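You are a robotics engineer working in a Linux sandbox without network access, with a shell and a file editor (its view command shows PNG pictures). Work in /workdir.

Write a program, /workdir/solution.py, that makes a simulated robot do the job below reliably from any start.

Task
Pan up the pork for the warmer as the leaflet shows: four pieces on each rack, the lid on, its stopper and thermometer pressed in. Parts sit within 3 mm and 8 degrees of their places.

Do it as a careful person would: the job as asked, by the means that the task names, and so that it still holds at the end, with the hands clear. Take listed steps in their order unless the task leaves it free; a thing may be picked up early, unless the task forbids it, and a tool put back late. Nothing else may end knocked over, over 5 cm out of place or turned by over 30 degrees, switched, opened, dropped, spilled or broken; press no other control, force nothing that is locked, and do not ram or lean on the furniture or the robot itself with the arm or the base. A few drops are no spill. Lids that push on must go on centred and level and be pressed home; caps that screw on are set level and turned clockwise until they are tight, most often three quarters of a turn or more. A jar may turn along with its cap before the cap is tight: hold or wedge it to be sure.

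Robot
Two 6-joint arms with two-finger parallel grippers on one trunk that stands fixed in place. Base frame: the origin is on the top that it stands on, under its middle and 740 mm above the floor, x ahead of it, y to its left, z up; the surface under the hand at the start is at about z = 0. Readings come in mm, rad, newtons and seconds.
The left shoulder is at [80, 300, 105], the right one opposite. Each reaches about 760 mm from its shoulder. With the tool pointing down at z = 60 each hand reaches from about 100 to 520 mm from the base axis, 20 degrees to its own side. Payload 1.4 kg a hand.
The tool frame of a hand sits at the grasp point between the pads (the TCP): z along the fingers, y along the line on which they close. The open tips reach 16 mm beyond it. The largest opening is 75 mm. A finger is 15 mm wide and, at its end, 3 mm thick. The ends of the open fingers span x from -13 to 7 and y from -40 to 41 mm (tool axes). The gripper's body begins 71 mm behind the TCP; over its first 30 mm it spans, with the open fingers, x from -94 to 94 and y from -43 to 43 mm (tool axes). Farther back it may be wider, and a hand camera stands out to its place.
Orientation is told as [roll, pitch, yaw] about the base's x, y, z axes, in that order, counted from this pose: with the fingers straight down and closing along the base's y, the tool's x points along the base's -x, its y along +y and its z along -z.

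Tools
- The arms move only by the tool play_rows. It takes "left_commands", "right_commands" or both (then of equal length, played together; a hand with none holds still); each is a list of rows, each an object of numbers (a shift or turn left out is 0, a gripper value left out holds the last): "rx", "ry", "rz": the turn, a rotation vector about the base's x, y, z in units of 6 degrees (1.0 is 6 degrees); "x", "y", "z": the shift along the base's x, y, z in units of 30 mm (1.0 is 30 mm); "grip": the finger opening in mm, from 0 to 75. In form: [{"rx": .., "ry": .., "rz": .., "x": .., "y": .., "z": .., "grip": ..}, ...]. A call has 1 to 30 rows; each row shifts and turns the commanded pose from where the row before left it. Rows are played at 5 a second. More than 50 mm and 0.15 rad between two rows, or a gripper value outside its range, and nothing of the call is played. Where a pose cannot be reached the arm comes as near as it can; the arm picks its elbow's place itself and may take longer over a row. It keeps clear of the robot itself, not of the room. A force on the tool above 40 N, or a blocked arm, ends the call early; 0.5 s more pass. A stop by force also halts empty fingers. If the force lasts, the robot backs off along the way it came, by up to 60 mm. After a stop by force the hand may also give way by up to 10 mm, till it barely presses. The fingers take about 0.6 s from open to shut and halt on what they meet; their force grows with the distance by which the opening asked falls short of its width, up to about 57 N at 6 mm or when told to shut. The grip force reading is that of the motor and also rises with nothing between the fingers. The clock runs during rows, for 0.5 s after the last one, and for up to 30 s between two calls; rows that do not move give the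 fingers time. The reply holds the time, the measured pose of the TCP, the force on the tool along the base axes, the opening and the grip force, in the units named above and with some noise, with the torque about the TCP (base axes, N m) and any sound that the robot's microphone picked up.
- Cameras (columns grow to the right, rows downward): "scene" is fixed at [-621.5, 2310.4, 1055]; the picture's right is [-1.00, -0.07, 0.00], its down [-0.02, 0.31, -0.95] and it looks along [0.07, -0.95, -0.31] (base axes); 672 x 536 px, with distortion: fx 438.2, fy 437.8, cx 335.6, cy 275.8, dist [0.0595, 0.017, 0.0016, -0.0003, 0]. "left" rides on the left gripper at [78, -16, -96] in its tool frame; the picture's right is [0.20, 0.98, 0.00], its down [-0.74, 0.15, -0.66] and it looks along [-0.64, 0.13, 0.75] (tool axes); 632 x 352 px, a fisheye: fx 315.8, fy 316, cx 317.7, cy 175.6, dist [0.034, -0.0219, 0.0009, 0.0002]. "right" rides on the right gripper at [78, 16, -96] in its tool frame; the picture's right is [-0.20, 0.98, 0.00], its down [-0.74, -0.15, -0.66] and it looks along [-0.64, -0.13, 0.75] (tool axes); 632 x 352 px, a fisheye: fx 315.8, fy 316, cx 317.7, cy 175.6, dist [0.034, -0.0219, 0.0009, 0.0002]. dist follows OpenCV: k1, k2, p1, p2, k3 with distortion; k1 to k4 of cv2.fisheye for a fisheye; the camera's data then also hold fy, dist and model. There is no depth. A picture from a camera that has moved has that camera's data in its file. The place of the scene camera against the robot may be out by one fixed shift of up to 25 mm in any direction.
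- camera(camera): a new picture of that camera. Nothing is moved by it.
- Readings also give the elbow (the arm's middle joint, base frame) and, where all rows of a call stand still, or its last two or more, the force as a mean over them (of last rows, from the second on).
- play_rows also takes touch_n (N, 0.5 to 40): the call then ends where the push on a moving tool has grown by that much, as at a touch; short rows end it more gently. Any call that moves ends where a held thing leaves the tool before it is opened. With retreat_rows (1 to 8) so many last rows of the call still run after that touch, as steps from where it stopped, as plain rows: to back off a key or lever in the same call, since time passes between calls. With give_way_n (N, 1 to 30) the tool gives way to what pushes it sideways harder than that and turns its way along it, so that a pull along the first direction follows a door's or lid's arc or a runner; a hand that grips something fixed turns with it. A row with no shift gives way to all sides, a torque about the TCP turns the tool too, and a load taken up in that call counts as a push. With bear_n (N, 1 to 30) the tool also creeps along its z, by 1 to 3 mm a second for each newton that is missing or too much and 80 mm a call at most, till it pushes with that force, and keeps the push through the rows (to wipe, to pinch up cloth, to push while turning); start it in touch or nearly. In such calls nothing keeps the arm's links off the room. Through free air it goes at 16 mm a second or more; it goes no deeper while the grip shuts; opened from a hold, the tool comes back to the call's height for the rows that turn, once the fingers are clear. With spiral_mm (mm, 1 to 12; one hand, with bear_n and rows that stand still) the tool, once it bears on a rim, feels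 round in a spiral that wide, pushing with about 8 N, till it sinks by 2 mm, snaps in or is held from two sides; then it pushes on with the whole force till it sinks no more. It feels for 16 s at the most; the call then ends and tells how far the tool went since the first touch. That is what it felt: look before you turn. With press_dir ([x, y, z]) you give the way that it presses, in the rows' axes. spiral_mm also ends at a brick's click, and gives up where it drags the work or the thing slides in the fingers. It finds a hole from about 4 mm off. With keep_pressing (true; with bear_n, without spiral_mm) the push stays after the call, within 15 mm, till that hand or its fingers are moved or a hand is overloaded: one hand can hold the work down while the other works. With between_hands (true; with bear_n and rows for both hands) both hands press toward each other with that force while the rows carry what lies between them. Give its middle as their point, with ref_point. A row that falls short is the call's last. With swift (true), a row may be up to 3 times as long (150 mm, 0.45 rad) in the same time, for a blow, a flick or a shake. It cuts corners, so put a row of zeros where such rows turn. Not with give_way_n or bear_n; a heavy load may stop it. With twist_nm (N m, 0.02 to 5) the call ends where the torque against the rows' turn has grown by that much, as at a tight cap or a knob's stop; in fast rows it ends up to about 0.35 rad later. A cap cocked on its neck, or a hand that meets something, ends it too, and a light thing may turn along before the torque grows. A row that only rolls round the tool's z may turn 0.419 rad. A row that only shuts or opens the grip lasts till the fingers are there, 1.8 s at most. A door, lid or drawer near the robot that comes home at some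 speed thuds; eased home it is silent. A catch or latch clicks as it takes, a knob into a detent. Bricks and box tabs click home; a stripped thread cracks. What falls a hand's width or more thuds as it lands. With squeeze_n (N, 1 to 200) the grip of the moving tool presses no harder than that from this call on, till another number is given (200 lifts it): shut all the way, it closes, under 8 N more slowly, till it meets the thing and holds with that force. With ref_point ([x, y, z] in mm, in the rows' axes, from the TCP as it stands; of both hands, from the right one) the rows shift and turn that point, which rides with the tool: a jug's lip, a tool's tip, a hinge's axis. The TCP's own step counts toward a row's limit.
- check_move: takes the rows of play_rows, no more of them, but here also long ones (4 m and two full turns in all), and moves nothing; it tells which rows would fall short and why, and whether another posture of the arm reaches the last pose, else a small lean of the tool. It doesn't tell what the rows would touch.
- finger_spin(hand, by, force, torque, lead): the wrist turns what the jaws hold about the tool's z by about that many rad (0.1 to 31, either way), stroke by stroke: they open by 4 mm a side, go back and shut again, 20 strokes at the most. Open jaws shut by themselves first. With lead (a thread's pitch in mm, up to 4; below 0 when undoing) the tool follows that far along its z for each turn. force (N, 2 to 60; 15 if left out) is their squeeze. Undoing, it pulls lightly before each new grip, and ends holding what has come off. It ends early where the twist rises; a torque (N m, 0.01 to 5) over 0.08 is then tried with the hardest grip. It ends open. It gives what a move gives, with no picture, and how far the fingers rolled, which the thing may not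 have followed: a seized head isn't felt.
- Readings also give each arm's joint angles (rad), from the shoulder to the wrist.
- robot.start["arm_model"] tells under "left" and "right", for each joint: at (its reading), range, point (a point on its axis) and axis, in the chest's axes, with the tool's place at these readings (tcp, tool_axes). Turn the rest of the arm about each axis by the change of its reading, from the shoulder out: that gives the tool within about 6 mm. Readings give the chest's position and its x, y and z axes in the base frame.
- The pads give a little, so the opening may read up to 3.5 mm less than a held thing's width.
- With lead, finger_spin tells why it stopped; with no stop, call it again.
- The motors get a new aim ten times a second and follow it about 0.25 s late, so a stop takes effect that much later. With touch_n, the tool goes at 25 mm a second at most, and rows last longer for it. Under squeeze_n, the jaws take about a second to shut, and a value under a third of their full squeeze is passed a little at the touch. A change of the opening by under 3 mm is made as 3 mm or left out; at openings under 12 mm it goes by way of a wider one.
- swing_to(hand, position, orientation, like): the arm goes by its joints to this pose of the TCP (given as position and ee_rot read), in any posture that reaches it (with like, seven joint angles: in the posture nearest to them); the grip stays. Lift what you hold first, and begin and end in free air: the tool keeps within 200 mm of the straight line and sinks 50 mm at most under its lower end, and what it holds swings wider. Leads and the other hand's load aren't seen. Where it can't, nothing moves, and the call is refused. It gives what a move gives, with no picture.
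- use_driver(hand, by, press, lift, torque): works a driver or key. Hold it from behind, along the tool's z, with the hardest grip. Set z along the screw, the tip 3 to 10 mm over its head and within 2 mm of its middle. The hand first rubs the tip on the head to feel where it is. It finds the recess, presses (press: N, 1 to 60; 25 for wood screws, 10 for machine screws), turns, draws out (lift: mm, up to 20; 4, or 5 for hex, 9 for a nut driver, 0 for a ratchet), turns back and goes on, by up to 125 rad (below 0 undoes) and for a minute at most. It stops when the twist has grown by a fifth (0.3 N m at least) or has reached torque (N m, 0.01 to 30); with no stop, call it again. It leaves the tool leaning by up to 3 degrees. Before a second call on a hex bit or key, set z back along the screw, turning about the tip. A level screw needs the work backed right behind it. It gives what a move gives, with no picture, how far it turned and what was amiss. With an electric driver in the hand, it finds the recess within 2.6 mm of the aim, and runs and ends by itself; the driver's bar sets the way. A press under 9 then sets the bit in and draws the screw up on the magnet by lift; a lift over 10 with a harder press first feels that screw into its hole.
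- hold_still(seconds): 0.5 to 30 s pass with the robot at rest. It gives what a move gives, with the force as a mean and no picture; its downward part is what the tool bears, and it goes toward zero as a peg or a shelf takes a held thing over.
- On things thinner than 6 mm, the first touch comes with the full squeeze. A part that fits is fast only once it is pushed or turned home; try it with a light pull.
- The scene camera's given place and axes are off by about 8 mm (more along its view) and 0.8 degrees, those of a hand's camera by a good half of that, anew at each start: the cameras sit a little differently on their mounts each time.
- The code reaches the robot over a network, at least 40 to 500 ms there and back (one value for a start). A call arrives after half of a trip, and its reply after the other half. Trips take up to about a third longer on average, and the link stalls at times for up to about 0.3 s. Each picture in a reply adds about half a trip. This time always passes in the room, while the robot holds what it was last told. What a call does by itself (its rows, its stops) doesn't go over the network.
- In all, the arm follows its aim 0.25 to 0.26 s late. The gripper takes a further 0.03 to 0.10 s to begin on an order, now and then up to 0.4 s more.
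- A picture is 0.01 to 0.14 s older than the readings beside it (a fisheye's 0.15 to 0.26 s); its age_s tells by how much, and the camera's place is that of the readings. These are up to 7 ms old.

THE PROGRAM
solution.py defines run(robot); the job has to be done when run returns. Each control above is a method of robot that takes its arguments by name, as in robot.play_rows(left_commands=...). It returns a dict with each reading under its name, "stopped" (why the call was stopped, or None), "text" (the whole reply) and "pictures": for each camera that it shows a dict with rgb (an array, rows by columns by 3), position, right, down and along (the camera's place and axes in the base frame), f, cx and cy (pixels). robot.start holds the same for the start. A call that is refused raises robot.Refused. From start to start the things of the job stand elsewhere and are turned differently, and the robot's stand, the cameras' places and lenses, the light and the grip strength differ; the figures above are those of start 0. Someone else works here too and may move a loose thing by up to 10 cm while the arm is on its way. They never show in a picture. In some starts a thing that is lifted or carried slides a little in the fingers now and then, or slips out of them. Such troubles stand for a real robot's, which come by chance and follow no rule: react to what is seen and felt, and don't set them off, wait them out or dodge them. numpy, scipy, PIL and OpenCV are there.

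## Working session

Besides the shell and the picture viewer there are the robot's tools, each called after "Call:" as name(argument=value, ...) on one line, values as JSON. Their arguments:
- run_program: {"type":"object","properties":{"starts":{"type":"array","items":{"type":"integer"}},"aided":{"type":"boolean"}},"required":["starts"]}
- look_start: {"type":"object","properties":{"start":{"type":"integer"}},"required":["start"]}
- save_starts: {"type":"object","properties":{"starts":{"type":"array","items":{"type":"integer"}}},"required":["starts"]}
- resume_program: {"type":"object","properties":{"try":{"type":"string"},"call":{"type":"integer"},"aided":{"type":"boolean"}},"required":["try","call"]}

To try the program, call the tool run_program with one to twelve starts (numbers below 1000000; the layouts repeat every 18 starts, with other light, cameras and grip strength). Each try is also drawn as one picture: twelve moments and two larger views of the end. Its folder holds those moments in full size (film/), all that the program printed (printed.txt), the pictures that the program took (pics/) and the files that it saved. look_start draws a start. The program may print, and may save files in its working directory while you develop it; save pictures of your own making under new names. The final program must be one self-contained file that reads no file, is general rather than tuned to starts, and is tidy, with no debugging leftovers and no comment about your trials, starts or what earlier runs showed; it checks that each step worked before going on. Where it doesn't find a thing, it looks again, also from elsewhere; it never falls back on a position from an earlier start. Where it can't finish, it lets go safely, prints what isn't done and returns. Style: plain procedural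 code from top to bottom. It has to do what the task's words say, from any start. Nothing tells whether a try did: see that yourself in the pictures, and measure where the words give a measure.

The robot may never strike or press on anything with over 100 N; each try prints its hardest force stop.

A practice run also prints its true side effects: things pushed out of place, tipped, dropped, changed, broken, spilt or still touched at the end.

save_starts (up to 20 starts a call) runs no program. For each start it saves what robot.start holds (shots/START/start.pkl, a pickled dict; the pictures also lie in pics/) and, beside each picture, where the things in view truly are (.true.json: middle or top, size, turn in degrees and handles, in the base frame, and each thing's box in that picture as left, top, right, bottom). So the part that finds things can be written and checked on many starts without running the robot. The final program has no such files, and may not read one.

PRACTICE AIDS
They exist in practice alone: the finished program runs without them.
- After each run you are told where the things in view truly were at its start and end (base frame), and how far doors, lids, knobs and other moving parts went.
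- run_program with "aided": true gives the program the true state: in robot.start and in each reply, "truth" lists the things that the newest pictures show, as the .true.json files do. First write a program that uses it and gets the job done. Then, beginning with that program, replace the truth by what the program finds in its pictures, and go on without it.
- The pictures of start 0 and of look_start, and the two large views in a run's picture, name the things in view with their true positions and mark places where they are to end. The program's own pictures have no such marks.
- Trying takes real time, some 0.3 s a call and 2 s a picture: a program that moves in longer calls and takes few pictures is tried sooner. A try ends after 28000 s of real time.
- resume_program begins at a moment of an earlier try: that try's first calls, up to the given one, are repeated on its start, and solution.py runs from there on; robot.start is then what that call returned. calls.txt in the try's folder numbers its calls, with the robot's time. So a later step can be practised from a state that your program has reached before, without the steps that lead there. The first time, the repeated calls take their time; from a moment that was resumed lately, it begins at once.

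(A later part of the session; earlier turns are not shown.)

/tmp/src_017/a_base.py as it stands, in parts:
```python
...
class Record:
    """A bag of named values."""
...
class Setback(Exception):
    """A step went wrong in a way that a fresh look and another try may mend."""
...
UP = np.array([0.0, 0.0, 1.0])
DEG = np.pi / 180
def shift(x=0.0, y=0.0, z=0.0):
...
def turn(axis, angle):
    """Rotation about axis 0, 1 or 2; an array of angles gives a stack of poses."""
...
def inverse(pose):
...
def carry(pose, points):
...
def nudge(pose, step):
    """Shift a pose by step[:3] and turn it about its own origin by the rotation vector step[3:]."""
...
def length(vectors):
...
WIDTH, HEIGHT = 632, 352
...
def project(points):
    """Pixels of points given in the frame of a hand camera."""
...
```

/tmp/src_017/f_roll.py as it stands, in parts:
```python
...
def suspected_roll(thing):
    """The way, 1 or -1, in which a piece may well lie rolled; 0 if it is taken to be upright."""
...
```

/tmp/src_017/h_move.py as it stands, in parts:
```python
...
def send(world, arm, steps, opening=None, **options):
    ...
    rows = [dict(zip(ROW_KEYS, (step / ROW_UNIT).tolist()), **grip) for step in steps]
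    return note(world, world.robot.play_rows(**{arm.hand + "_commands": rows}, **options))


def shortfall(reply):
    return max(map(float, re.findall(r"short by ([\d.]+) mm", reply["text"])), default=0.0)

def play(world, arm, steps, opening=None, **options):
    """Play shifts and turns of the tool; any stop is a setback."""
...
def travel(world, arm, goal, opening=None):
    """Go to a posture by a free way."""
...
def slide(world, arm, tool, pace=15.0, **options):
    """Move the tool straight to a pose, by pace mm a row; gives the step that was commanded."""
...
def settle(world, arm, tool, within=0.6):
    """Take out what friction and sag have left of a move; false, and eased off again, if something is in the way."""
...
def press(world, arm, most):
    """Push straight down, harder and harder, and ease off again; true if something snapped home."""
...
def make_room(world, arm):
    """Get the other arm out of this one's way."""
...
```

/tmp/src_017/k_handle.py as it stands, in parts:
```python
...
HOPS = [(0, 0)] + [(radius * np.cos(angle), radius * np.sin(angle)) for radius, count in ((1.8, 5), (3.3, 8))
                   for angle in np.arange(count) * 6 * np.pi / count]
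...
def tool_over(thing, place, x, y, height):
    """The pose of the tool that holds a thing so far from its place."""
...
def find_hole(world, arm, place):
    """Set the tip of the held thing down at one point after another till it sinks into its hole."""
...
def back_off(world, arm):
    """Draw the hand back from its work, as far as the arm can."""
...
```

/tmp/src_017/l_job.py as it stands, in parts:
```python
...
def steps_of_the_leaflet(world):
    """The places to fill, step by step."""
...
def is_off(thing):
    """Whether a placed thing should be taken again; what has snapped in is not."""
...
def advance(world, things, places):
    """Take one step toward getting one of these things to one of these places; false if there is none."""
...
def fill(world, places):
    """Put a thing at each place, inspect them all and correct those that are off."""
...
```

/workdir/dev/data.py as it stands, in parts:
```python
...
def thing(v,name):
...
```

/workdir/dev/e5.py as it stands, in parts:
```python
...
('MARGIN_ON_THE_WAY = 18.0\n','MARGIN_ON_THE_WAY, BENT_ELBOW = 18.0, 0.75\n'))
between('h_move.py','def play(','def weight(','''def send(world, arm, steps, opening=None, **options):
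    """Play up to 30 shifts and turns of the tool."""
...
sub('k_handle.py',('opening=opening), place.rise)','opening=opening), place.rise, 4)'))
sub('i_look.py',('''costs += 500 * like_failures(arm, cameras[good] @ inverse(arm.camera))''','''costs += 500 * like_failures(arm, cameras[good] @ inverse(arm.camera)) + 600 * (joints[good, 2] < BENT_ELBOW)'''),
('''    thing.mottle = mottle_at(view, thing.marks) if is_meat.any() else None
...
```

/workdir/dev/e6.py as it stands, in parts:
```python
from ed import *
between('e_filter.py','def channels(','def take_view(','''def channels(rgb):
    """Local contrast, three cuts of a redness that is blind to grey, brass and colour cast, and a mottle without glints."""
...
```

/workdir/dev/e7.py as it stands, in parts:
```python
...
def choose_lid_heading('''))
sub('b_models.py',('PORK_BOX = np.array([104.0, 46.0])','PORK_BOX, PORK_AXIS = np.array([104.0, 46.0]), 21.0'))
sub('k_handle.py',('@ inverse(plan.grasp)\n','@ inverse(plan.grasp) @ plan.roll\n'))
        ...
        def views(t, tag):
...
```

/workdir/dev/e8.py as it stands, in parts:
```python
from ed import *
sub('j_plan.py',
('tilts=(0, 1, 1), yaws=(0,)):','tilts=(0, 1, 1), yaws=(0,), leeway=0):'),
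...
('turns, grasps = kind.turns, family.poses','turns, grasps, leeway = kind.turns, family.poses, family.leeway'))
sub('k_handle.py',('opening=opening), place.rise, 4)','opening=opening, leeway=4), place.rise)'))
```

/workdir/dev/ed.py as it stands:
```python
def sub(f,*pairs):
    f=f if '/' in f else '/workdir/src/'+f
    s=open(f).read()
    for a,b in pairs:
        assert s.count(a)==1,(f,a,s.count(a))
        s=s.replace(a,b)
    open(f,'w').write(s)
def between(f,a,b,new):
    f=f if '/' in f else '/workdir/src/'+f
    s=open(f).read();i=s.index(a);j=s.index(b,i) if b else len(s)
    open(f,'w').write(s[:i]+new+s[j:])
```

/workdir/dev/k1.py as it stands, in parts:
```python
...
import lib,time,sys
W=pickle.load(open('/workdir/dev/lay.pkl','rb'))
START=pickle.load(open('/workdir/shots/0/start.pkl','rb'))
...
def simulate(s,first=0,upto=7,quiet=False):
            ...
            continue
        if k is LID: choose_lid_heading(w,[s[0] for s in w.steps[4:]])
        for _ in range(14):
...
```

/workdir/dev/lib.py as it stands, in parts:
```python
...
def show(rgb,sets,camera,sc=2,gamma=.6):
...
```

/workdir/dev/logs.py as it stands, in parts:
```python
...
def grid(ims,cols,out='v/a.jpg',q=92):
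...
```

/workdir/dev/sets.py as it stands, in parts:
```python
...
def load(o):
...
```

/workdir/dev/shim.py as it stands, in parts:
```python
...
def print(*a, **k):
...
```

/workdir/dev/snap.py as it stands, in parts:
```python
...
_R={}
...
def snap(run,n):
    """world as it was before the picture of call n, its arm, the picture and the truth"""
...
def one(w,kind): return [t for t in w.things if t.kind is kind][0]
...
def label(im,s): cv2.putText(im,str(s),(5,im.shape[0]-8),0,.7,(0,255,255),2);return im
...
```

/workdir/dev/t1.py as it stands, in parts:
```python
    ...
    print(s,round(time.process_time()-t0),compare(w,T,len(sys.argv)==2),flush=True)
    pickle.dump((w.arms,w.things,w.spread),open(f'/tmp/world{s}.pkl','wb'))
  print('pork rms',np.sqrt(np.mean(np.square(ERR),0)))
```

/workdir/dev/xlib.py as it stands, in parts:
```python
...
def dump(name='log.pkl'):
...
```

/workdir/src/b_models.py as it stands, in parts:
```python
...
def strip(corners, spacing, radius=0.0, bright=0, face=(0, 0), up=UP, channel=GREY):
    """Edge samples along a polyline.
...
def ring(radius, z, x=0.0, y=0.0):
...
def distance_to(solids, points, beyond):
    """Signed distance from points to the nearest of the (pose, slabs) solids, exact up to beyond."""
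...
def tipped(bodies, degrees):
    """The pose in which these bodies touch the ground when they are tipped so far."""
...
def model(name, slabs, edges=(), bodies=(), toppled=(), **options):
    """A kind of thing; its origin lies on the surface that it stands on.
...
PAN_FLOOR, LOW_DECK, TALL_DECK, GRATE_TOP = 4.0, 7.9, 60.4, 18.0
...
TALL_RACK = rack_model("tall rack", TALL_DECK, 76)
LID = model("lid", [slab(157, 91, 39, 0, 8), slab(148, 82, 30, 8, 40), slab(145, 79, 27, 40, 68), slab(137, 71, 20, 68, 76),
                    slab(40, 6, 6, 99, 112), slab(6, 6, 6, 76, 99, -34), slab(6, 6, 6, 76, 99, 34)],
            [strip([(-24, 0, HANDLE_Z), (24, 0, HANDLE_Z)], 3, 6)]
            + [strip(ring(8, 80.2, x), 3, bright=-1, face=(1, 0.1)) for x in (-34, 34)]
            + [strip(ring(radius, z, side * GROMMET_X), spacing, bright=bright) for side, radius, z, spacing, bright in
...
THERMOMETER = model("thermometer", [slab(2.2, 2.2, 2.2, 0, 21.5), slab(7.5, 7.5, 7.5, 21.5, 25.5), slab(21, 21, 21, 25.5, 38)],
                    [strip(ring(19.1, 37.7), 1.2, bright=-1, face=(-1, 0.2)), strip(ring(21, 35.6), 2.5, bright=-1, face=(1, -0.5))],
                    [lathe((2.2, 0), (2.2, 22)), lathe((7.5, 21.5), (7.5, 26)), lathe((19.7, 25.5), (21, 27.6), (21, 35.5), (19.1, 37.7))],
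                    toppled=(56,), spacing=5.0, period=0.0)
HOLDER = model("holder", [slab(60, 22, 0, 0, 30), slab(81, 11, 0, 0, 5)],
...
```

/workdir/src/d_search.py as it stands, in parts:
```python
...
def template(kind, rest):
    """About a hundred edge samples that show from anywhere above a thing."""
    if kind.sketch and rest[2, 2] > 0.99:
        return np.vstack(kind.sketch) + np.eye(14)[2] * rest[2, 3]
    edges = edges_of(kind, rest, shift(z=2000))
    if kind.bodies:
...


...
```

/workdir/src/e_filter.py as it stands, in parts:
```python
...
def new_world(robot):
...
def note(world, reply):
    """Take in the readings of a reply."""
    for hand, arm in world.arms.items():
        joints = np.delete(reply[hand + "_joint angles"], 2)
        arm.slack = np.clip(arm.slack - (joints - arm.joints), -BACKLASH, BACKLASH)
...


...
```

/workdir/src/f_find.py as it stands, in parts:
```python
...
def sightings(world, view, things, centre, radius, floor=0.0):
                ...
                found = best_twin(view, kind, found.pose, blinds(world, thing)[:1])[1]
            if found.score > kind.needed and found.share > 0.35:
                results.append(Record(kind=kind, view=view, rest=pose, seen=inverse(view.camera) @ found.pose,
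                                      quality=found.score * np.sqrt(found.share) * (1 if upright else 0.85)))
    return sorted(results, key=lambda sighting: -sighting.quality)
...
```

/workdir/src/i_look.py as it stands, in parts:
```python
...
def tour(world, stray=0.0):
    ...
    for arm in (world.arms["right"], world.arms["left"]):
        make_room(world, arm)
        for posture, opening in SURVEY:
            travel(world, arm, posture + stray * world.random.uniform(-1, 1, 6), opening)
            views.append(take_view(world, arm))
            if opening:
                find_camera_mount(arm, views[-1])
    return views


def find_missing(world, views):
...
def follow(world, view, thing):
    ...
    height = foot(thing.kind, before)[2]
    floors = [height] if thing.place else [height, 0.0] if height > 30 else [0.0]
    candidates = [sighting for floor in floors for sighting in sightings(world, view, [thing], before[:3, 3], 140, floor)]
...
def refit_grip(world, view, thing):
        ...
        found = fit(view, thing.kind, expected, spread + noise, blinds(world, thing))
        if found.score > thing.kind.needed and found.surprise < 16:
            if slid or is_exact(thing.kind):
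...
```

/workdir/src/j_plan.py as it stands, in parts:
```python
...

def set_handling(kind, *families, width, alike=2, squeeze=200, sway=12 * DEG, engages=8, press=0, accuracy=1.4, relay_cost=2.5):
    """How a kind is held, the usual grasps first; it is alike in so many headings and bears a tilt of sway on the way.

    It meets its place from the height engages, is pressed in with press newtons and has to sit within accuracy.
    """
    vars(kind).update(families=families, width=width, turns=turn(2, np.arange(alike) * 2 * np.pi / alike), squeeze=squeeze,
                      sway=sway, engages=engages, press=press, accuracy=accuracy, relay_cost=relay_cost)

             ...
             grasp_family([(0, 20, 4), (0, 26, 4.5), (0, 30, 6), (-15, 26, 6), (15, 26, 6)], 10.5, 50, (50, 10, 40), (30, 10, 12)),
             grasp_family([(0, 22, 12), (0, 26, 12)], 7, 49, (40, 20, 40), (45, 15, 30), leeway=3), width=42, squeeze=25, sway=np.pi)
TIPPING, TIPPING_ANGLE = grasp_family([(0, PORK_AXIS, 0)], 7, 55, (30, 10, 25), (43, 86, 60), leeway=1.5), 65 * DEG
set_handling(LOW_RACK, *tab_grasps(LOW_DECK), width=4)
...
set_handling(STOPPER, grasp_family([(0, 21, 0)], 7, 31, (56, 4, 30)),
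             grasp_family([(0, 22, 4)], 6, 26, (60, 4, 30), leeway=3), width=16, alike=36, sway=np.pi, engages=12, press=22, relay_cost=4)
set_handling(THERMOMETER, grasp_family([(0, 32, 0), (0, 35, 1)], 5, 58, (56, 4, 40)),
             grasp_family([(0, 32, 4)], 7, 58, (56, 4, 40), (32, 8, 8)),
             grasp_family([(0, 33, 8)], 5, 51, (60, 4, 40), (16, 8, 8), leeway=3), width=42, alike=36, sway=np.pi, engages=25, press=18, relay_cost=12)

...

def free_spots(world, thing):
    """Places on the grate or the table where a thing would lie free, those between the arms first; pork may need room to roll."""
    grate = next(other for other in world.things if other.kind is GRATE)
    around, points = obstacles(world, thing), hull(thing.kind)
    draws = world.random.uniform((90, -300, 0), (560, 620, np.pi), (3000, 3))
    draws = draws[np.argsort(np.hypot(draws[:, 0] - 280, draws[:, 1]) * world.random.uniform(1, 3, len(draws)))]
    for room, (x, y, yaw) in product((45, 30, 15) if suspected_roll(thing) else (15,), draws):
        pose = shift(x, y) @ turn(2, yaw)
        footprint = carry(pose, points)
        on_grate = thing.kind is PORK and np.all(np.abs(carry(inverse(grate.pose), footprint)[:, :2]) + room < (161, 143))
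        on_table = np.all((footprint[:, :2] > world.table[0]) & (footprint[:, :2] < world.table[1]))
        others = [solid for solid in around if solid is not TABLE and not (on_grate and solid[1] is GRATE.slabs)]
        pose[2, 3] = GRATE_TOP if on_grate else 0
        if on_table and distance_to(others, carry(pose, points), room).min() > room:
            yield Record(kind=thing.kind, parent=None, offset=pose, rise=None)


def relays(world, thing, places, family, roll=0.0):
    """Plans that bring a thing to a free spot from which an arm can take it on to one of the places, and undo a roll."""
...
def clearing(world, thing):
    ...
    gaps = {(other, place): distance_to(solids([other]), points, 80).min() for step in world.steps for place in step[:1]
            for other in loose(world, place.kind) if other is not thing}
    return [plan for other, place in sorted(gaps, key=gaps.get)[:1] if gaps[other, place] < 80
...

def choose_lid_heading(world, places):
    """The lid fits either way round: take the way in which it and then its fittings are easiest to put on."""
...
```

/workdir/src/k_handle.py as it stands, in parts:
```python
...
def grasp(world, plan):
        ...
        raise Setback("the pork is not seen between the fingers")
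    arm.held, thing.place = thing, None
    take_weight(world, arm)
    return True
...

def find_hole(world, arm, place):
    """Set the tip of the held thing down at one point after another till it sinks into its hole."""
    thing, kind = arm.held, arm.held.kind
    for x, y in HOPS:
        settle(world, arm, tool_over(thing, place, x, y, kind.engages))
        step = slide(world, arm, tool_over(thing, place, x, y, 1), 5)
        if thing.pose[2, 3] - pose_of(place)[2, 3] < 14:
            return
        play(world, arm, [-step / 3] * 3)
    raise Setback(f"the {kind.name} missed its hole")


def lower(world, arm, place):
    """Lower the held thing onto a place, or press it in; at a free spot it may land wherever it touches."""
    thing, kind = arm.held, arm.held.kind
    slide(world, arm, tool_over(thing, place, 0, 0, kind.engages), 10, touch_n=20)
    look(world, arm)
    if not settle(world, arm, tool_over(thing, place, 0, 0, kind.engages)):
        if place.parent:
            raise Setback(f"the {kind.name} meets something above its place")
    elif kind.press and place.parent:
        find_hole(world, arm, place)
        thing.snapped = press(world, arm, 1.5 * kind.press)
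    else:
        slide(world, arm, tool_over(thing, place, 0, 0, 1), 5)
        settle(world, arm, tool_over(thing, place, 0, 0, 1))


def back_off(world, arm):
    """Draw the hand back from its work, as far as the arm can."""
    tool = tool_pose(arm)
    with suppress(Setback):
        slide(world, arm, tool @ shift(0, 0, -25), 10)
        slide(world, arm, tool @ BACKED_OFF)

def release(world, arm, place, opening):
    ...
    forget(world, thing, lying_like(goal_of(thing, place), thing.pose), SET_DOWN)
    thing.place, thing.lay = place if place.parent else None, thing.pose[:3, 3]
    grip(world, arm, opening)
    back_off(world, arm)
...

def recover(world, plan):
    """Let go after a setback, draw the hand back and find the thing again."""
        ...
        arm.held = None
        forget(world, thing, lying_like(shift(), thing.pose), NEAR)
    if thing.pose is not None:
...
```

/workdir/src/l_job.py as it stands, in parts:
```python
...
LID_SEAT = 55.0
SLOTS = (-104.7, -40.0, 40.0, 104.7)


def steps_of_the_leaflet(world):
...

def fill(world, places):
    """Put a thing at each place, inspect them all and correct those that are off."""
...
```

View /workdir/v/a.jpg

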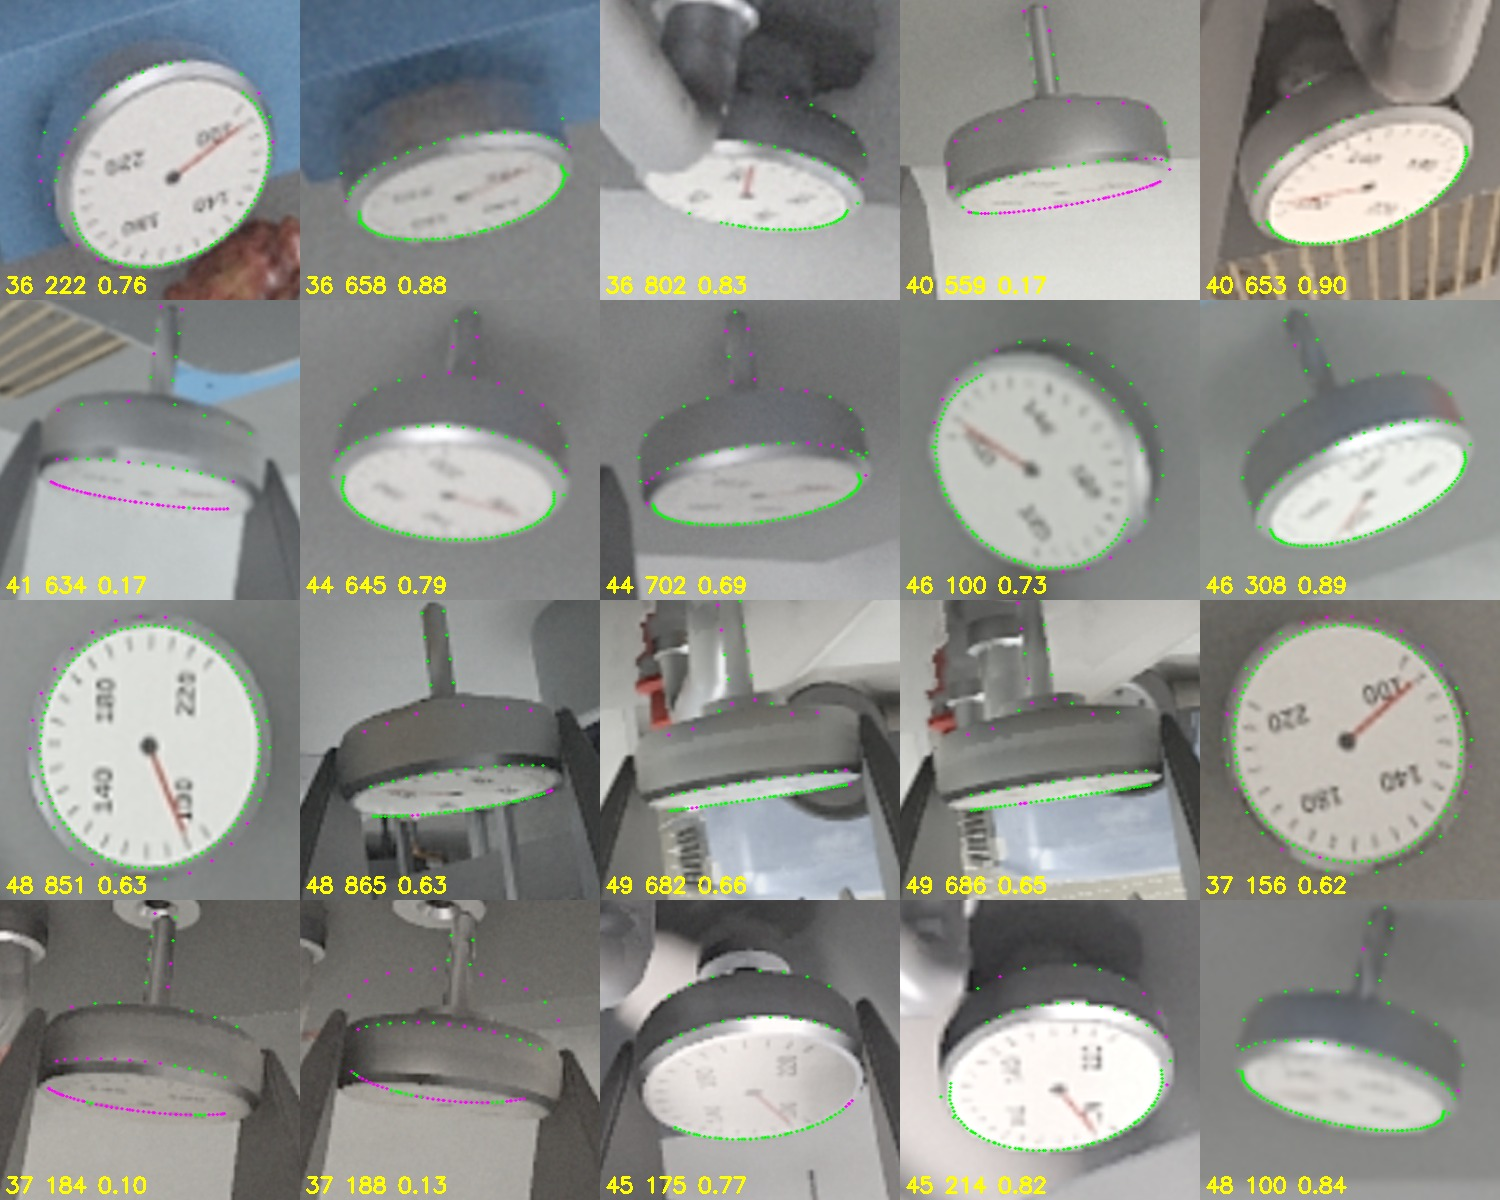

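```bash
cd /workdir; cat > dev/r5.py <<'E'
from snap import *
import sys,os,snap as S
np.set_printoptions(legacy='1.25',precision=2,suppress=True,linewidth=200)
if not os.path.exists('/tmp/thv.pkl'):
    out=[]
    for run,n,tilt,held,d,obl in pickle.load(open('/tmp/thermo.pkl','rb'))+[('016_start44',n,56,False,0,0) for n in (765,767,769)]+[('016_start48',n,56,False,0,0) for n in (883,885,887,952)]:
        w,arm,rgb,T=snap(run,n);t=one(w,THERMOMETER)
        for o in w.things: o.handled=False
        u=[u for u in T if u['name']=='pan thermometer'][0];c=carry(inverse(w.gauge),np.array([u['centre']]))[0]
        if tilt>8:
            w2,a2,_,_=snap(run,761 if '44' in run else 881);t2=one(w2,THERMOMETER);t2.handled=False;forget(w2,t2,shift(c[0]+10,c[1]-10,0),NEAR);t2.place=None;follow(w2,take_view(w2,a2),t2);t.pose=t2.pose;v=take_view(w,arm)
        else: v=look(w,arm);aim(w,v)
        out.append(dict(run=run,n=n,tilt=tilt,held=held,pose=t.pose,camera=v.camera,free=np.packbits(v.free),grey=v.images[0].astype(np.float16),blinds=blinds(w,t),c=c,tool=v.camera@inverse(arm.camera)))
        if len(S._R)>1: S._R.pop(next(iter(S._R)))
    pickle.dump(out,open('/tmp/thv.pkl','wb'))
D=pickle.load(open('/tmp/thv.pkl','rb'))
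B=THERMOMETER.bodies
def M(edges,spacing,**k): return model('thermometer',THERMOMETER.slabs,edges,B,spacing=spacing,period=0.,**k)
far=lambda s,b: strip(ring(19.1,37.7),s,bright=b,face=(-1,.2))
near=lambda s,b: strip(ring(19.1,37.7),s,bright=b,face=(1,.5))
bez=lambda s,b: strip(ring(21,35.6),s,bright=b,face=(1,-.5))
whole=lambda s,b: strip(ring(19.1,37.7),s,bright=b,face=(0,1))
V={'0':THERMOMETER,'1':M([whole(2,0),bez(2.5,0)],2.5),'2':M([whole(2,-1),bez(2.5,0)],2),'3':M([whole(2,-1)],2),'4':M([whole(1.5,-1),bez(2.5,-1)],2),'5':M([far(2,0),bez(2.5,-1)],2),'6':M([whole(2.5,-1),bez(3,0)],1.5),'7':M([whole(1.5,0),bez(2,0)],2.5)}
def view(d): return Record(camera=d['camera'],free=np.unpackbits(d['free']).reshape(HEIGHT,WIDTH)>0,images=[d['grey'].astype(np.float32)])
if __name__=='__main__':
  for name in sys.argv[1:]:
    k=V[name];rs=np.random.default_rng(0);R={'stand':[],'held':[],'lying':[]};false=[];tips={}
    for d in D:
        v=view(d);sz=np.array([2,2,2,2*DEG,2*DEG,.01]);F=[]
        for i in range(3):
            p=nudge(d['pose'],rs.normal(0,sz*.8));f=fit(v,k,p,np.diag(sz**2)+fit_noise(k,p[:3,3]-v.camera[:3,3]),d['blinds']);F.append(f)
        if F[0].share<.3: continue
        P=np.array([project(carry(inverse(v.camera)@f.pose,np.array([(0,0,0),(0,0,32.)]))) for f in F])*length(v.camera[:3,3]-d['pose'][:3,3])/316
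        R['lying' if d['tilt']>8 else 'held' if d['held'] else 'stand'].append([np.mean([f.score for f in F]),np.mean([f.score>.45 for f in F]),np.mean([f.score>.35 for f in F]),*length(P.std(0))])
        for i in range(2):
            a=rs.uniform(0,6.3);p=shift(70*np.cos(a),70*np.sin(a))@d['pose'];f=fit(v,k,p,np.diag((sz*3)**2))
            if f.share>.6: false.append(f.score)
    print(name,{g:np.mean(r,0) for g,r in R.items()},'false',np.percentile(false,[50,90,97,100]),flush=True)
E
OMP_NUM_THREADS=1 python3 dev/r5.py 0; OMP_NUM_THREADS=1 python3 dev/r5.py 1 2 3 4 & OMP_NUM_THREADS=1 python3 dev/r5.py 5 6 7; wait
```

```text
0 {'stand': array([0.75, 0.95, 0.96, 0.41, 0.12]), 'held': array([0.53, 0.58, 0.62, 0.81, 0.83]), 'lying': array([0.67, 0.97, 0.97, 0.43, 0.19])} false [0.07 0.28 0.42 0.65]
5 {'stand': array([0.6 , 0.77, 0.84, 0.42, 0.15]), 'held': array([0.54, 0.66, 0.71, 0.48, 0.41]), 'lying': array([0.52, 0.77, 0.92, 0.36, 0.24])} false [0.06 0.19 0.29 0.42]
1 {'stand': array([0.57, 0.75, 0.8 , 0.36, 0.1 ]), 'held': array([0.48, 0.64, 0.69, 0.37, 0.37]), 'lying': array([0.56, 0.97, 1.  , 0.23, 0.04])} false [0.04 0.15 0.32 0.53]
2 {'stand': array([0.59, 0.79, 0.86, 0.4 , 0.09]), 'held': array([0.47, 0.57, 0.73, 0.36, 0.33]), 'lying': array([0.58, 0.85, 0.97, 0.29, 0.07])} false [0.05 0.14 0.23 0.36]
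6 {'stand': array([0.6 , 0.84, 0.88, 0.33, 0.06]), 'held': array([0.5 , 0.62, 0.69, 0.3 , 0.28]), 'lying': array([0.55, 0.82, 0.92, 0.21, 0.03])} false [0.05 0.12 0.21 0.37]
3 {'stand': array([0.58, 0.77, 0.86, 0.47, 0.15]), 'held': array([0.5 , 0.65, 0.75, 0.39, 0.35]), 'lying': array([0.6 , 0.85, 0.97, 0.41, 0.1 ])} false [0.05 0.18 0.26 0.45]
7 {'stand': array([0.57, 0.75, 0.8 , 0.4 , 0.11]), 'held': array([0.48, 0.64, 0.69, 0.38, 0.37]), 'lying': array([0.58, 0.97, 1.  , 0.21, 0.04])} false [0.05 0.15 0.29 0.61]
4 {'stand': array([0.63, 0.8 , 0.94, 0.32, 0.07]), 'held': array([0.46, 0.51, 0.66, 0.38, 0.35]), 'lying': array([0.58, 0.85, 0.97, 0.3 , 0.07])} false [0.05 0.16 0.23 0.58]
```

```bash
cd /workdir; cat > dev/r6.py <<'E'
from r5 import *
k=V[sys.argv[1]];ims=[];sc_={True:[],False:[]}
for d in D:
    v=view(d);p=d['pose'];f=fit(v,k,p,np.diag(np.array([2,2,2,2*DEG,2*DEG,.01])**2)+fit_noise(k,p[:3,3]-v.camera[:3,3]),d['blinds'])
    if f.share<.3: continue
    sc_[d['held']].append(f.score)
    if d['held']==(sys.argv[2]=='h'): ims.append((f.score,d,f))
for s in sc_.values(): print(np.percentile(s,[3,10,25,50,75]))
out=[]
for s,d,f in sorted(ims,key=lambda i:i[0])[:int(sys.argv[3])*20:int(sys.argv[3])]:
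    rgb=snap(d['run'],d['n'])[2];v=view(d);c=carry(f.pose,np.array([(0,0,20.)]));p=project(carry(inverse(v.camera),c))[0];sc=length(c[0]-v.camera[:3,3])/60
    im=show(rgb,[(f.edges,f.found)],v.camera,sc);im=cv2.copyMakeBorder(im,150,150,150,150,0);x,y=(p*sc).astype(int)+150;out.append(label(im[y-150:y+150,x-150:x+150].copy(),f"{d['run'][-2:]} {d['n']} {s:.2f}"))
grid(out,5)
E
OMP_NUM_THREADS=1 python3 dev/r6.py 6 h 2
```

```text
[0.22 0.28 0.34 0.59 0.63]
[0.16 0.32 0.51 0.61 0.71]
```

View /workdir/v/a.jpg

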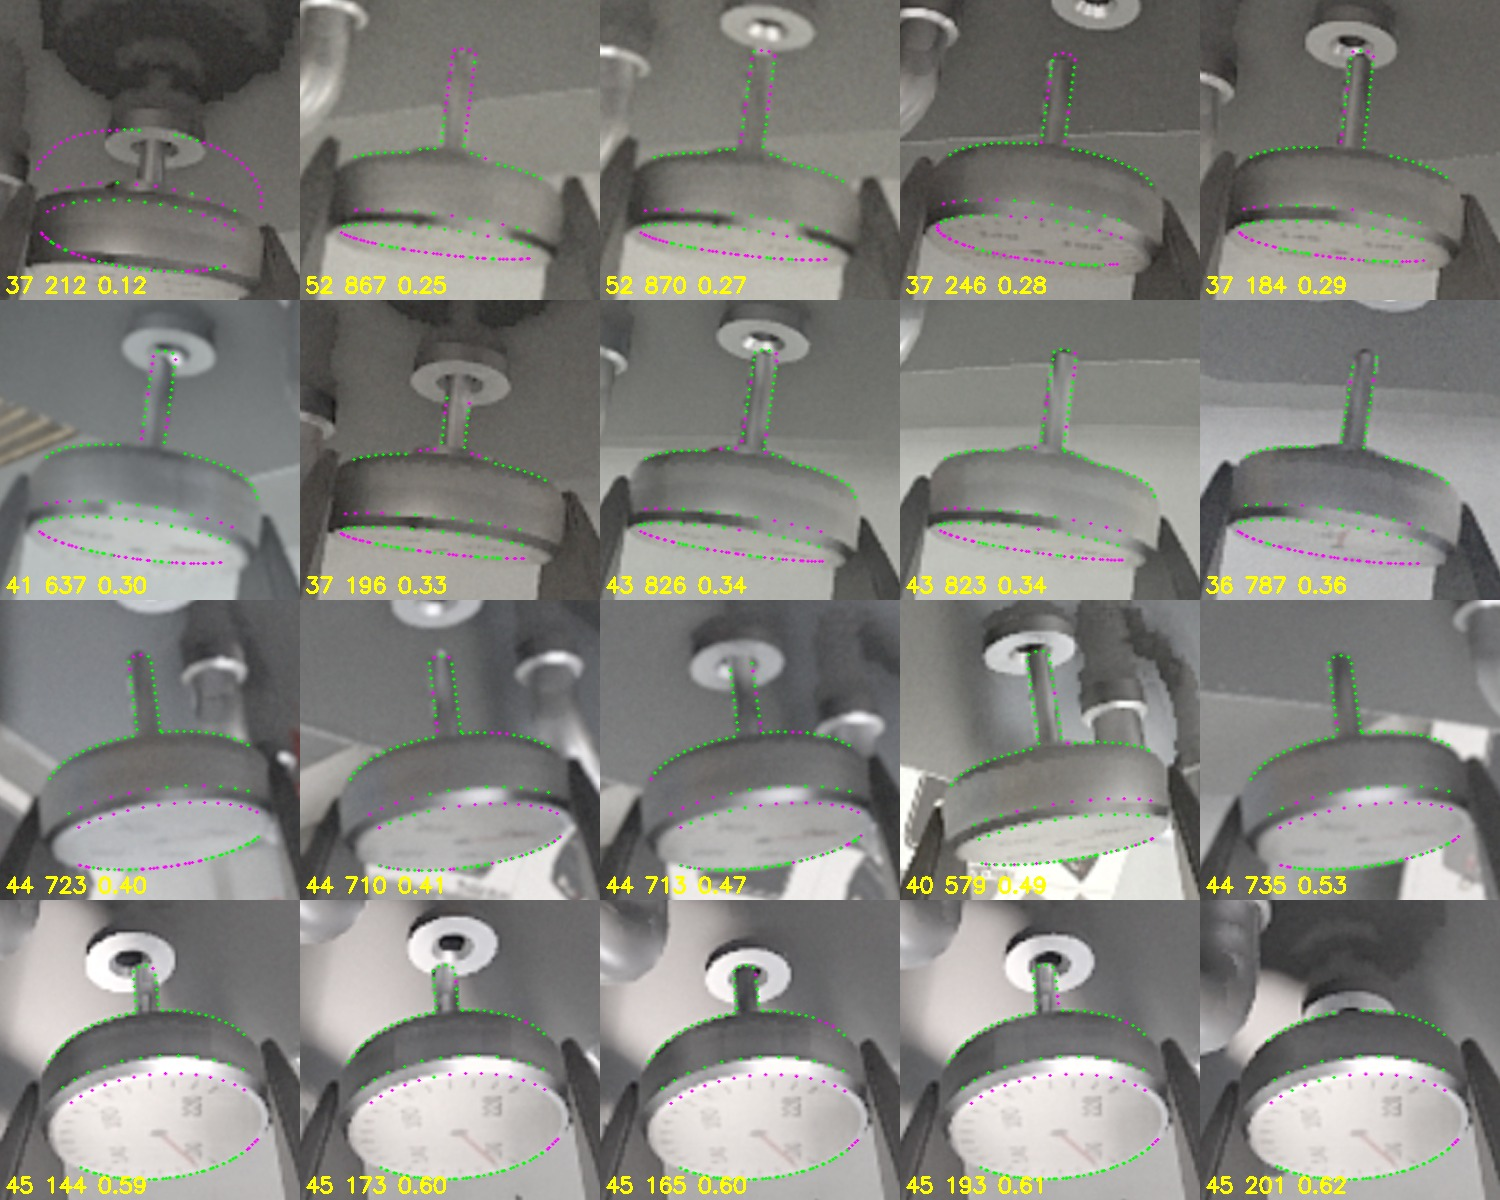

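```bash
cd /workdir; cat > /tmp/e.py <<'E'
import sys; sys.path.insert(0,'/workdir/dev')
from ed import *
sub('b_models.py',("[strip(ring(19.1, 37.7), 1.2, bright=-1, face=(-1, 0.2)), strip(ring(21, 35.6), 2.5, bright=-1, face=(1, -0.5))],","[strip(ring(19.1, 37.7), 2.5, bright=-1, face=(0, 1)), strip(ring(21, 35.6), 3, face=(1, -0.5))],"),
("toppled=(56,), spacing=5.0, period=0.0)","sketch=[strip(ring(19.1, 37.7), 2, bright=-1)], toppled=(56,), spacing=1.5, needed=0.35, period=0.0)"))
sub('d_search.py',("""    if kind.sketch and rest[2, 2] > 0.99:
        return np.vstack(kind.sketch) + np.eye(14)[2] * rest[2, 3]
""","""    if kind.sketch:
        return carry_edges(rest, np.vstack(kind.sketch))
"""))
sub('i_look.py',("if found.score > thing.kind.needed and found.surprise < 16:","if found.score > thing.kind.needed * (1 if slid or thing.kind is not THERMOMETER else 0.6) and found.surprise < 16:"))
E
python3 /tmp/e.py; (OMP_NUM_THREADS=1 python3 dev/r1.py 016_start48 thermometer 877 970;  OMP_NUM_THREADS=1 python3 dev/r1.py 016_start44 thermometer 759 900); sed -i 's/if arm.opening>70: f=find_camera_mount.*/if arm.opening>70: find_camera_mount(arm,v)/' dev/t1.py
```

```text
877 true 56 [148.0, -56.0, 12.0] d 196 obl 64 [(48, 0.3, 12)] => 56 [-0.8 11.4 -4.1]
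879 true 56 [148.0, -56.0, 12.0] d 201 obl 2 [(57, 0.48, 2)] => 57 [ 0.8  0.5 -0.7]
881 true 56 [148.0, -56.0, 12.0] d 239 obl 27 [(57, 0.62, 2), (57, 0.6, 2)] => 57 [0.3 0.4 0.2]
883 true 56 [148.0, -56.0, 12.0] d 295 obl 25 [] none
885 true 56 [148.0, -56.0, 12.0] d 351 obl 33 [(56, 0.47, 3)] none
887 true 56 [148.0, -56.0, 12.0] d 330 obl 24 [(57, 0.49, 2), (67, 0.32, 33)] => 57 [ 0.7 -0.1  1. ]
901 true 56 [148.0, -56.0, 12.0] d 323 obl 35 [] none
952 true 56 [148.0, -56.0, 12.0] d 179 obl 64 [] none
954 true 56 [148.0, -56.0, 12.0] d 247 obl 18 [] none
957 true 56 [148.0, -56.0, 12.0] d 257 obl 57 [] none
960 true 56 [148.0, -56.0, 12.0] d 198 obl 66 [] none
759 true 56 [166.0, 6.0, 12.0] d 195 obl 60 [(64, 0.3, 9)] none
761 true 56 [166.0, 6.0, 12.0] d 220 obl 1 [(57, 0.5, 1), (67, 0.32, 33)] => 57 [ 0.9 -0.6  0.9]
763 true 56 [166.0, 6.0, 12.0] d 265 obl 23 [(56, 0.43, 4)] => 57 [ 0.7 -0.7 -0.9]
765 true 56 [166.0, 6.0, 12.0] d 364 obl 45 [(55, 0.34, 18)] => 54 [ 1.7 -0.6 -1.3]
767 true 56 [166.0, 6.0, 12.0] d 363 obl 33 [(57, 0.46, 8)] => 57 [ 3.1  1.7 -2.1]
769 true 56 [166.0, 6.0, 12.0] d 331 obl 16 [(56, 0.53, 3)] => 57 [ 1.2 -0.3  0.5]
804 true 56 [166.0, 6.0, 12.0] d 363 obl 46 [] => 53 [ 1.7  0.1 -0.3]
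825 true 56 [166.0, 6.0, 12.0] d 357 obl 44 [(71, 0.33, 68)] => 60 [114.  -97.4  17.4]
846 true 56 [166.0, 6.0, 12.0] d 372 obl 47 [] none
867 true 56 [166.0, 6.0, 12.0] d 364 obl 45 [(67, 0.24, 65)] => 60 [ 95.  -55.8  18.5]
```

```bash
cd /workdir; cat > /tmp/e.py <<'E'
import sys; sys.path.insert(0,'/workdir/dev')
from ed import *
sub('f_find.py',("""            if found.score > kind.needed and found.share > 0.35:
""","""            score = found.score * (1 if upright else 0.85)
            if score > kind.needed and found.share > 0.35:
"""),("quality=found.score * np.sqrt(found.share) * (1 if upright else 0.85)))","quality=score * np.sqrt(found.share)))"))
sub('/workdir/dev/t1.py',("    pickle.dump((w.arms,w.things,w.spread),open(f'/tmp/world{s}.pkl','wb'))\n",""))
E
python3 /tmp/e.py; 
(OMP_NUM_THREADS=1 python3 dev/t1.py 016_start{36,37,40,41,42,43,44,45,46,48,49,52} 017_start{22,39,53} 014_start29 > /tmp/sa.txt 2>&1 &  OMP_NUM_THREADS=1 python3 dev/t1.py 015_start{19,20,21,23,24,25,26,27,28,30,32,34} 014_start{18,31} 010_start15 > /tmp/sb.txt 2>&1 &) ; sleep 1; echo started
```

```text
started
```

```bash
cd /workdir; grep -l REFUSED runs/*/dev.txt; cat > /tmp/e.py <<'E'
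import sys; sys.path.insert(0,'/workdir/dev')
from ed import *
sub('e_filter.py',('''    """Take in the readings of a reply."""
''','''    """Take in the readings of a reply."""
    world.clock = reply["clock"]
'''))
sub('h_move.py',('''    return note(world, world.robot.play_rows(**{arm.hand + "_commands": rows}, **options))
''','''    try:
        return note(world, world.robot.play_rows(**{arm.hand + "_commands": rows}, **options))
    except world.robot.Refused as refusal:
        raise Setback(f"a move was refused: {refusal}") from refusal
'''))
sub('i_look.py',("floors = [height] if thing.place else [height, 0.0] if height > 30 else [0.0]","floors = {height} if thing.place else {0.0, height * (height > 10)}"),
("""        make_room(world, arm)
        for posture, opening in SURVEY:
            travel(world, arm, posture + stray * world.random.uniform(-1, 1, 6), opening)
            views.append(take_view(world, arm))
            if opening:
                find_camera_mount(arm, views[-1])
""","""        for posture, opening in SURVEY:
            with suppress(Setback):
                make_room(world, arm)
                travel(world, arm, posture + stray * world.random.uniform(-1, 1, 6), opening)
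                views.append(take_view(world, arm))
                if opening:
                    find_camera_mount(arm, views[-1])
"""))
sub('j_plan.py',("press=0, accuracy=1.4, relay_cost=2.5):","press=0, accuracy=1.4,\n                 relay_cost=2.5, laid=None):"),
("""has to sit within accuracy.
""","""has to sit within accuracy.
    Putting it down on the way costs relay_cost; it is then let go at one of the tilts laid.
"""),
("accuracy=accuracy, relay_cost=relay_cost)","accuracy=accuracy, relay_cost=relay_cost,\n                      laid=[tipped(kind.bodies, degrees) for degrees in laid] if laid else [shift()])"),
("""(60, 4, 30), leeway=3), width=16, alike=36, sway=np.pi, engages=12, press=22, relay_cost=4)""",
"""(60, 4, 30), leeway=3), grasp_family([(0, 22, 8)], 6, 31, (120, 8, 60), leeway=2),
             width=16, alike=36, sway=np.pi, engages=12, press=22, relay_cost=4, laid=(0, 62))"""),
(""" leeway=3), width=42, alike=36, sway=np.pi, engages=25, press=18, relay_cost=12)""",""" leeway=3),
             width=42, alike=36, sway=np.pi, engages=25, press=18, relay_cost=8, laid=(56,))"""),
("""for other in loose(world, place.kind) if other is not thing}""","""for other in loose(world, place.kind) if other is not thing and place.parent.pose is not None}"""))
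between('j_plan.py',"def free_spots(","def relays(",'''def free_spots(world, thing):
    """Places on the grate or the table where a thing would lie free, those between the arms first; some need room to roll."""
    kind, around, points = thing.kind, obstacles(world, thing), hull(thing.kind)
    grates = [inverse(grate.pose) for grate in loose(world, GRATE) if kind is PORK]
    draws = world.random.uniform((90, -300, 0), (560, 620, 2 * np.pi), (3000, 3))
    draws = draws[np.argsort(np.hypot(draws[:, 0] - 280, draws[:, 1]) * world.random.uniform(1, 3, len(draws)))]
    for room, (x, y, yaw) in product((45, 30, 15) if suspected_roll(thing) or len(kind.rests) > 1 else (15,), draws):
        pose = shift(x, y) @ turn(2, yaw) @ world.random.choice(kind.laid)
        footprint = carry(pose, points)
        on_grate = any(np.all(np.abs(carry(grate, footprint)[:, :2]) + room < (161, 143)) for grate in grates)
        on_table = np.all((footprint[:, :2] > world.table[0]) & (footprint[:, :2] < world.table[1]))
        others = [solid for solid in around if solid is not TABLE and not (on_grate and solid[1] is GRATE.slabs)]
        pose[2, 3] += GRATE_TOP * on_grate
        if on_table and distance_to(others, carry(pose, points), room).min() > room:
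            yield Record(kind=kind, parent=None, offset=pose, rise=None)


''')
between('j_plan.py',"def choose_lid_heading(",None,'''def choose_lid_heading(world, seat):
    """The lid fits either way round: take the way in which it and then its fittings are easiest to put on."""
    places, costs = [seat] + [step[0] for step in world.steps if step[0].parent.kind is LID], []
    for offset in (seat.offset, seat.offset @ turn(2, np.pi)):
        memory, seat.offset, total = remember(world), offset, 0.0
        for place in places:
            for thing in loose(world, place.kind):
                total += min(choose_transfer(world, [thing], [place]).cost, 100)
                thing.pose = pose_of(place)
        recall(world, memory)
        costs.append(total)
    if costs[0] < costs[1]:
        seat.offset = seat.offset @ turn(2, np.pi)


''')
between('k_handle.py',"def find_hole(","def back_off(",'''def find_hole(world, arm, place):
    """Set the tip of the held thermometer down lightly at one point after another till it sinks into its hole."""
    thing = arm.held
    for x, y in HOPS:
        settle(world, arm, tool_over(thing, place, x, y, thing.kind.engages))
        step = slide(world, arm, tool_over(thing, place, x, y, 11), 5)
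        height = thing.pose[2, 3] - pose_of(place)[2, 3]
        if height < 17:
            return slide(world, arm, shift(z=5 - height) @ tool_pose(arm), 5)
        play(world, arm, [-step / 3] * 3)
    raise Setback("the thermometer missed its hole")


def lower(world, arm, place):
    """Lower the held thing onto a place, or press it in; at a free spot it may land wherever it touches."""
    thing, kind = arm.held, arm.held.kind
    slide(world, arm, tool_over(thing, place, 0, 0, kind.engages), 10, touch_n=20)
    look(world, arm)
    if not settle(world, arm, tool_over(thing, place, 0, 0, kind.engages)):
        if place.parent:
            raise Setback(f"the {kind.name} meets something above its place")
    elif kind.press and place.parent:
        place.parent.checked = False
        if kind is THERMOMETER:
            find_hole(world, arm, place)
        else:
            slide(world, arm, tool_over(thing, place, 0, 0, 1), 5)
        thing.snapped = press(world, arm, 1.5 * kind.press)
    else:
        slide(world, arm, tool_over(thing, place, 0, 0, 1), 5)
        settle(world, arm, tool_over(thing, place, 0, 0, 1))


''')
sub('k_handle.py',("    arm.held, thing.place = thing, None\n","    arm.held, thing.place, thing.handled = thing, None, True\n"),
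("""    thing.place, thing.lay = place if place.parent else None, thing.pose[:3, 3]
""","""    if place.parent and thing.kind in (TALL_RACK, LID):
        for other in world.things:
            other.covered = other.place is not None and other.place.parent.kind is not LID and other.place.parent is not thing
    thing.place, thing.lay = place if place.parent else None, thing.pose[:3, 3]
"""),
("forget(world, thing, lying_like(shift(), thing.pose), NEAR)","forget(world, thing, landed(world, thing), NEAR)"),
("def recover(","""def landed(world, thing):
    \"\"\"The level pose in which a thing comes to stand when it falls straight down.\"\"\"
    level, heights = lying_like(shift(), thing.pose), np.arange(0, max(thing.pose[2, 3], 0) + 10, 2.0)
    gaps = distance_to(supports(world, thing), carry(level, hull(thing.kind))[:, None] + np.outer(heights, UP), 1).min(0)
    return shift(z=np.max(heights * (gaps < 0.5))) @ level


def recover("""))
sub('k_handle.py',(" and other.place.parent.kind is not LID and other.place.parent is not thing"," and other not in riders(world, thing)"))
sub('l_job.py',("SLOTS = (-104.7, -40.0, 40.0, 104.7)\n","SLOTS = (-104.7, -40.0, 40.0, 104.7)\nMOST_SECONDS, MOST_ACTIONS = 2700, 200\n"))
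between('l_job.py',"def fill(",None,'''def work_on(world, places):
    """Do the next thing toward having a thing at each place, inspected and not off; false if nothing can be done."""
    kind, parent = places[0].kind, places[0].parent
    placed = [thing for thing in world.things if thing.place in places]
    empty = [place for place in places if place not in [thing.place for thing in placed]]
    off, things = [thing for thing in placed if is_off(thing)], loose(world, kind)
    if parent.pose is None or (empty and not things):
        find_missing(world, tour(world, 0.1))
    elif off:
        return advance(world, off[:1], [off[0].place])
    elif empty:
        if kind is LID and things[0].checked:
            choose_lid_heading(world, empty[0])
        return advance(world, things, empty)
    else:
        inspect(world, next(thing for thing in placed if not thing.checked))
    return True


def open_steps(world):
    """The steps that are not done; what is covered, and a rack that carries pork, is left as it is."""
    done = [thing.place for thing in world.things if thing.place and (
        thing.covered or (thing.kind is not LID and riders(world, thing)) or (thing.checked and not is_off(thing)))]
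    return [places for places in world.steps if any(place not in done for place in places)]


def assemble(world):
    """Work on the first step that is not done, till all are or nothing more can be done."""
    for _ in range(MOST_ACTIONS):
        try:
            if not open_steps(world) or world.clock > MOST_SECONDS or not work_on(world, open_steps(world)[0]):
                return
        except Setback as setback:
            print("setback:", setback)


def run(robot):
    world = new_world(robot)
    survey(world)
    world.steps = steps_of_the_leaflet(world)
    assemble(world)
    for places in open_steps(world):
        print(f"not done: {places[0].kind.name} on the {places[0].parent.kind.name}")
    for arm in world.arms.values():
        with suppress(Setback):
            make_room(world, arm)


''')
sub('/workdir/dev/k1.py',("choose_lid_heading(w,[s[0] for s in w.steps[4:]])","choose_lid_heading(w,places[0])"))
E
python3 /tmp/e.py; cat /tmp/sa.txt /tmp/sb.txt
```

```text
016_start36 51 
016_start37 50 
015_start19 49  pork [-3.9 -1.9 -0.2] -0.6 t124/1 |
015_start20 49  pork [ 3.3 -0.6 -0.1] -0.1 t0/1 |
```

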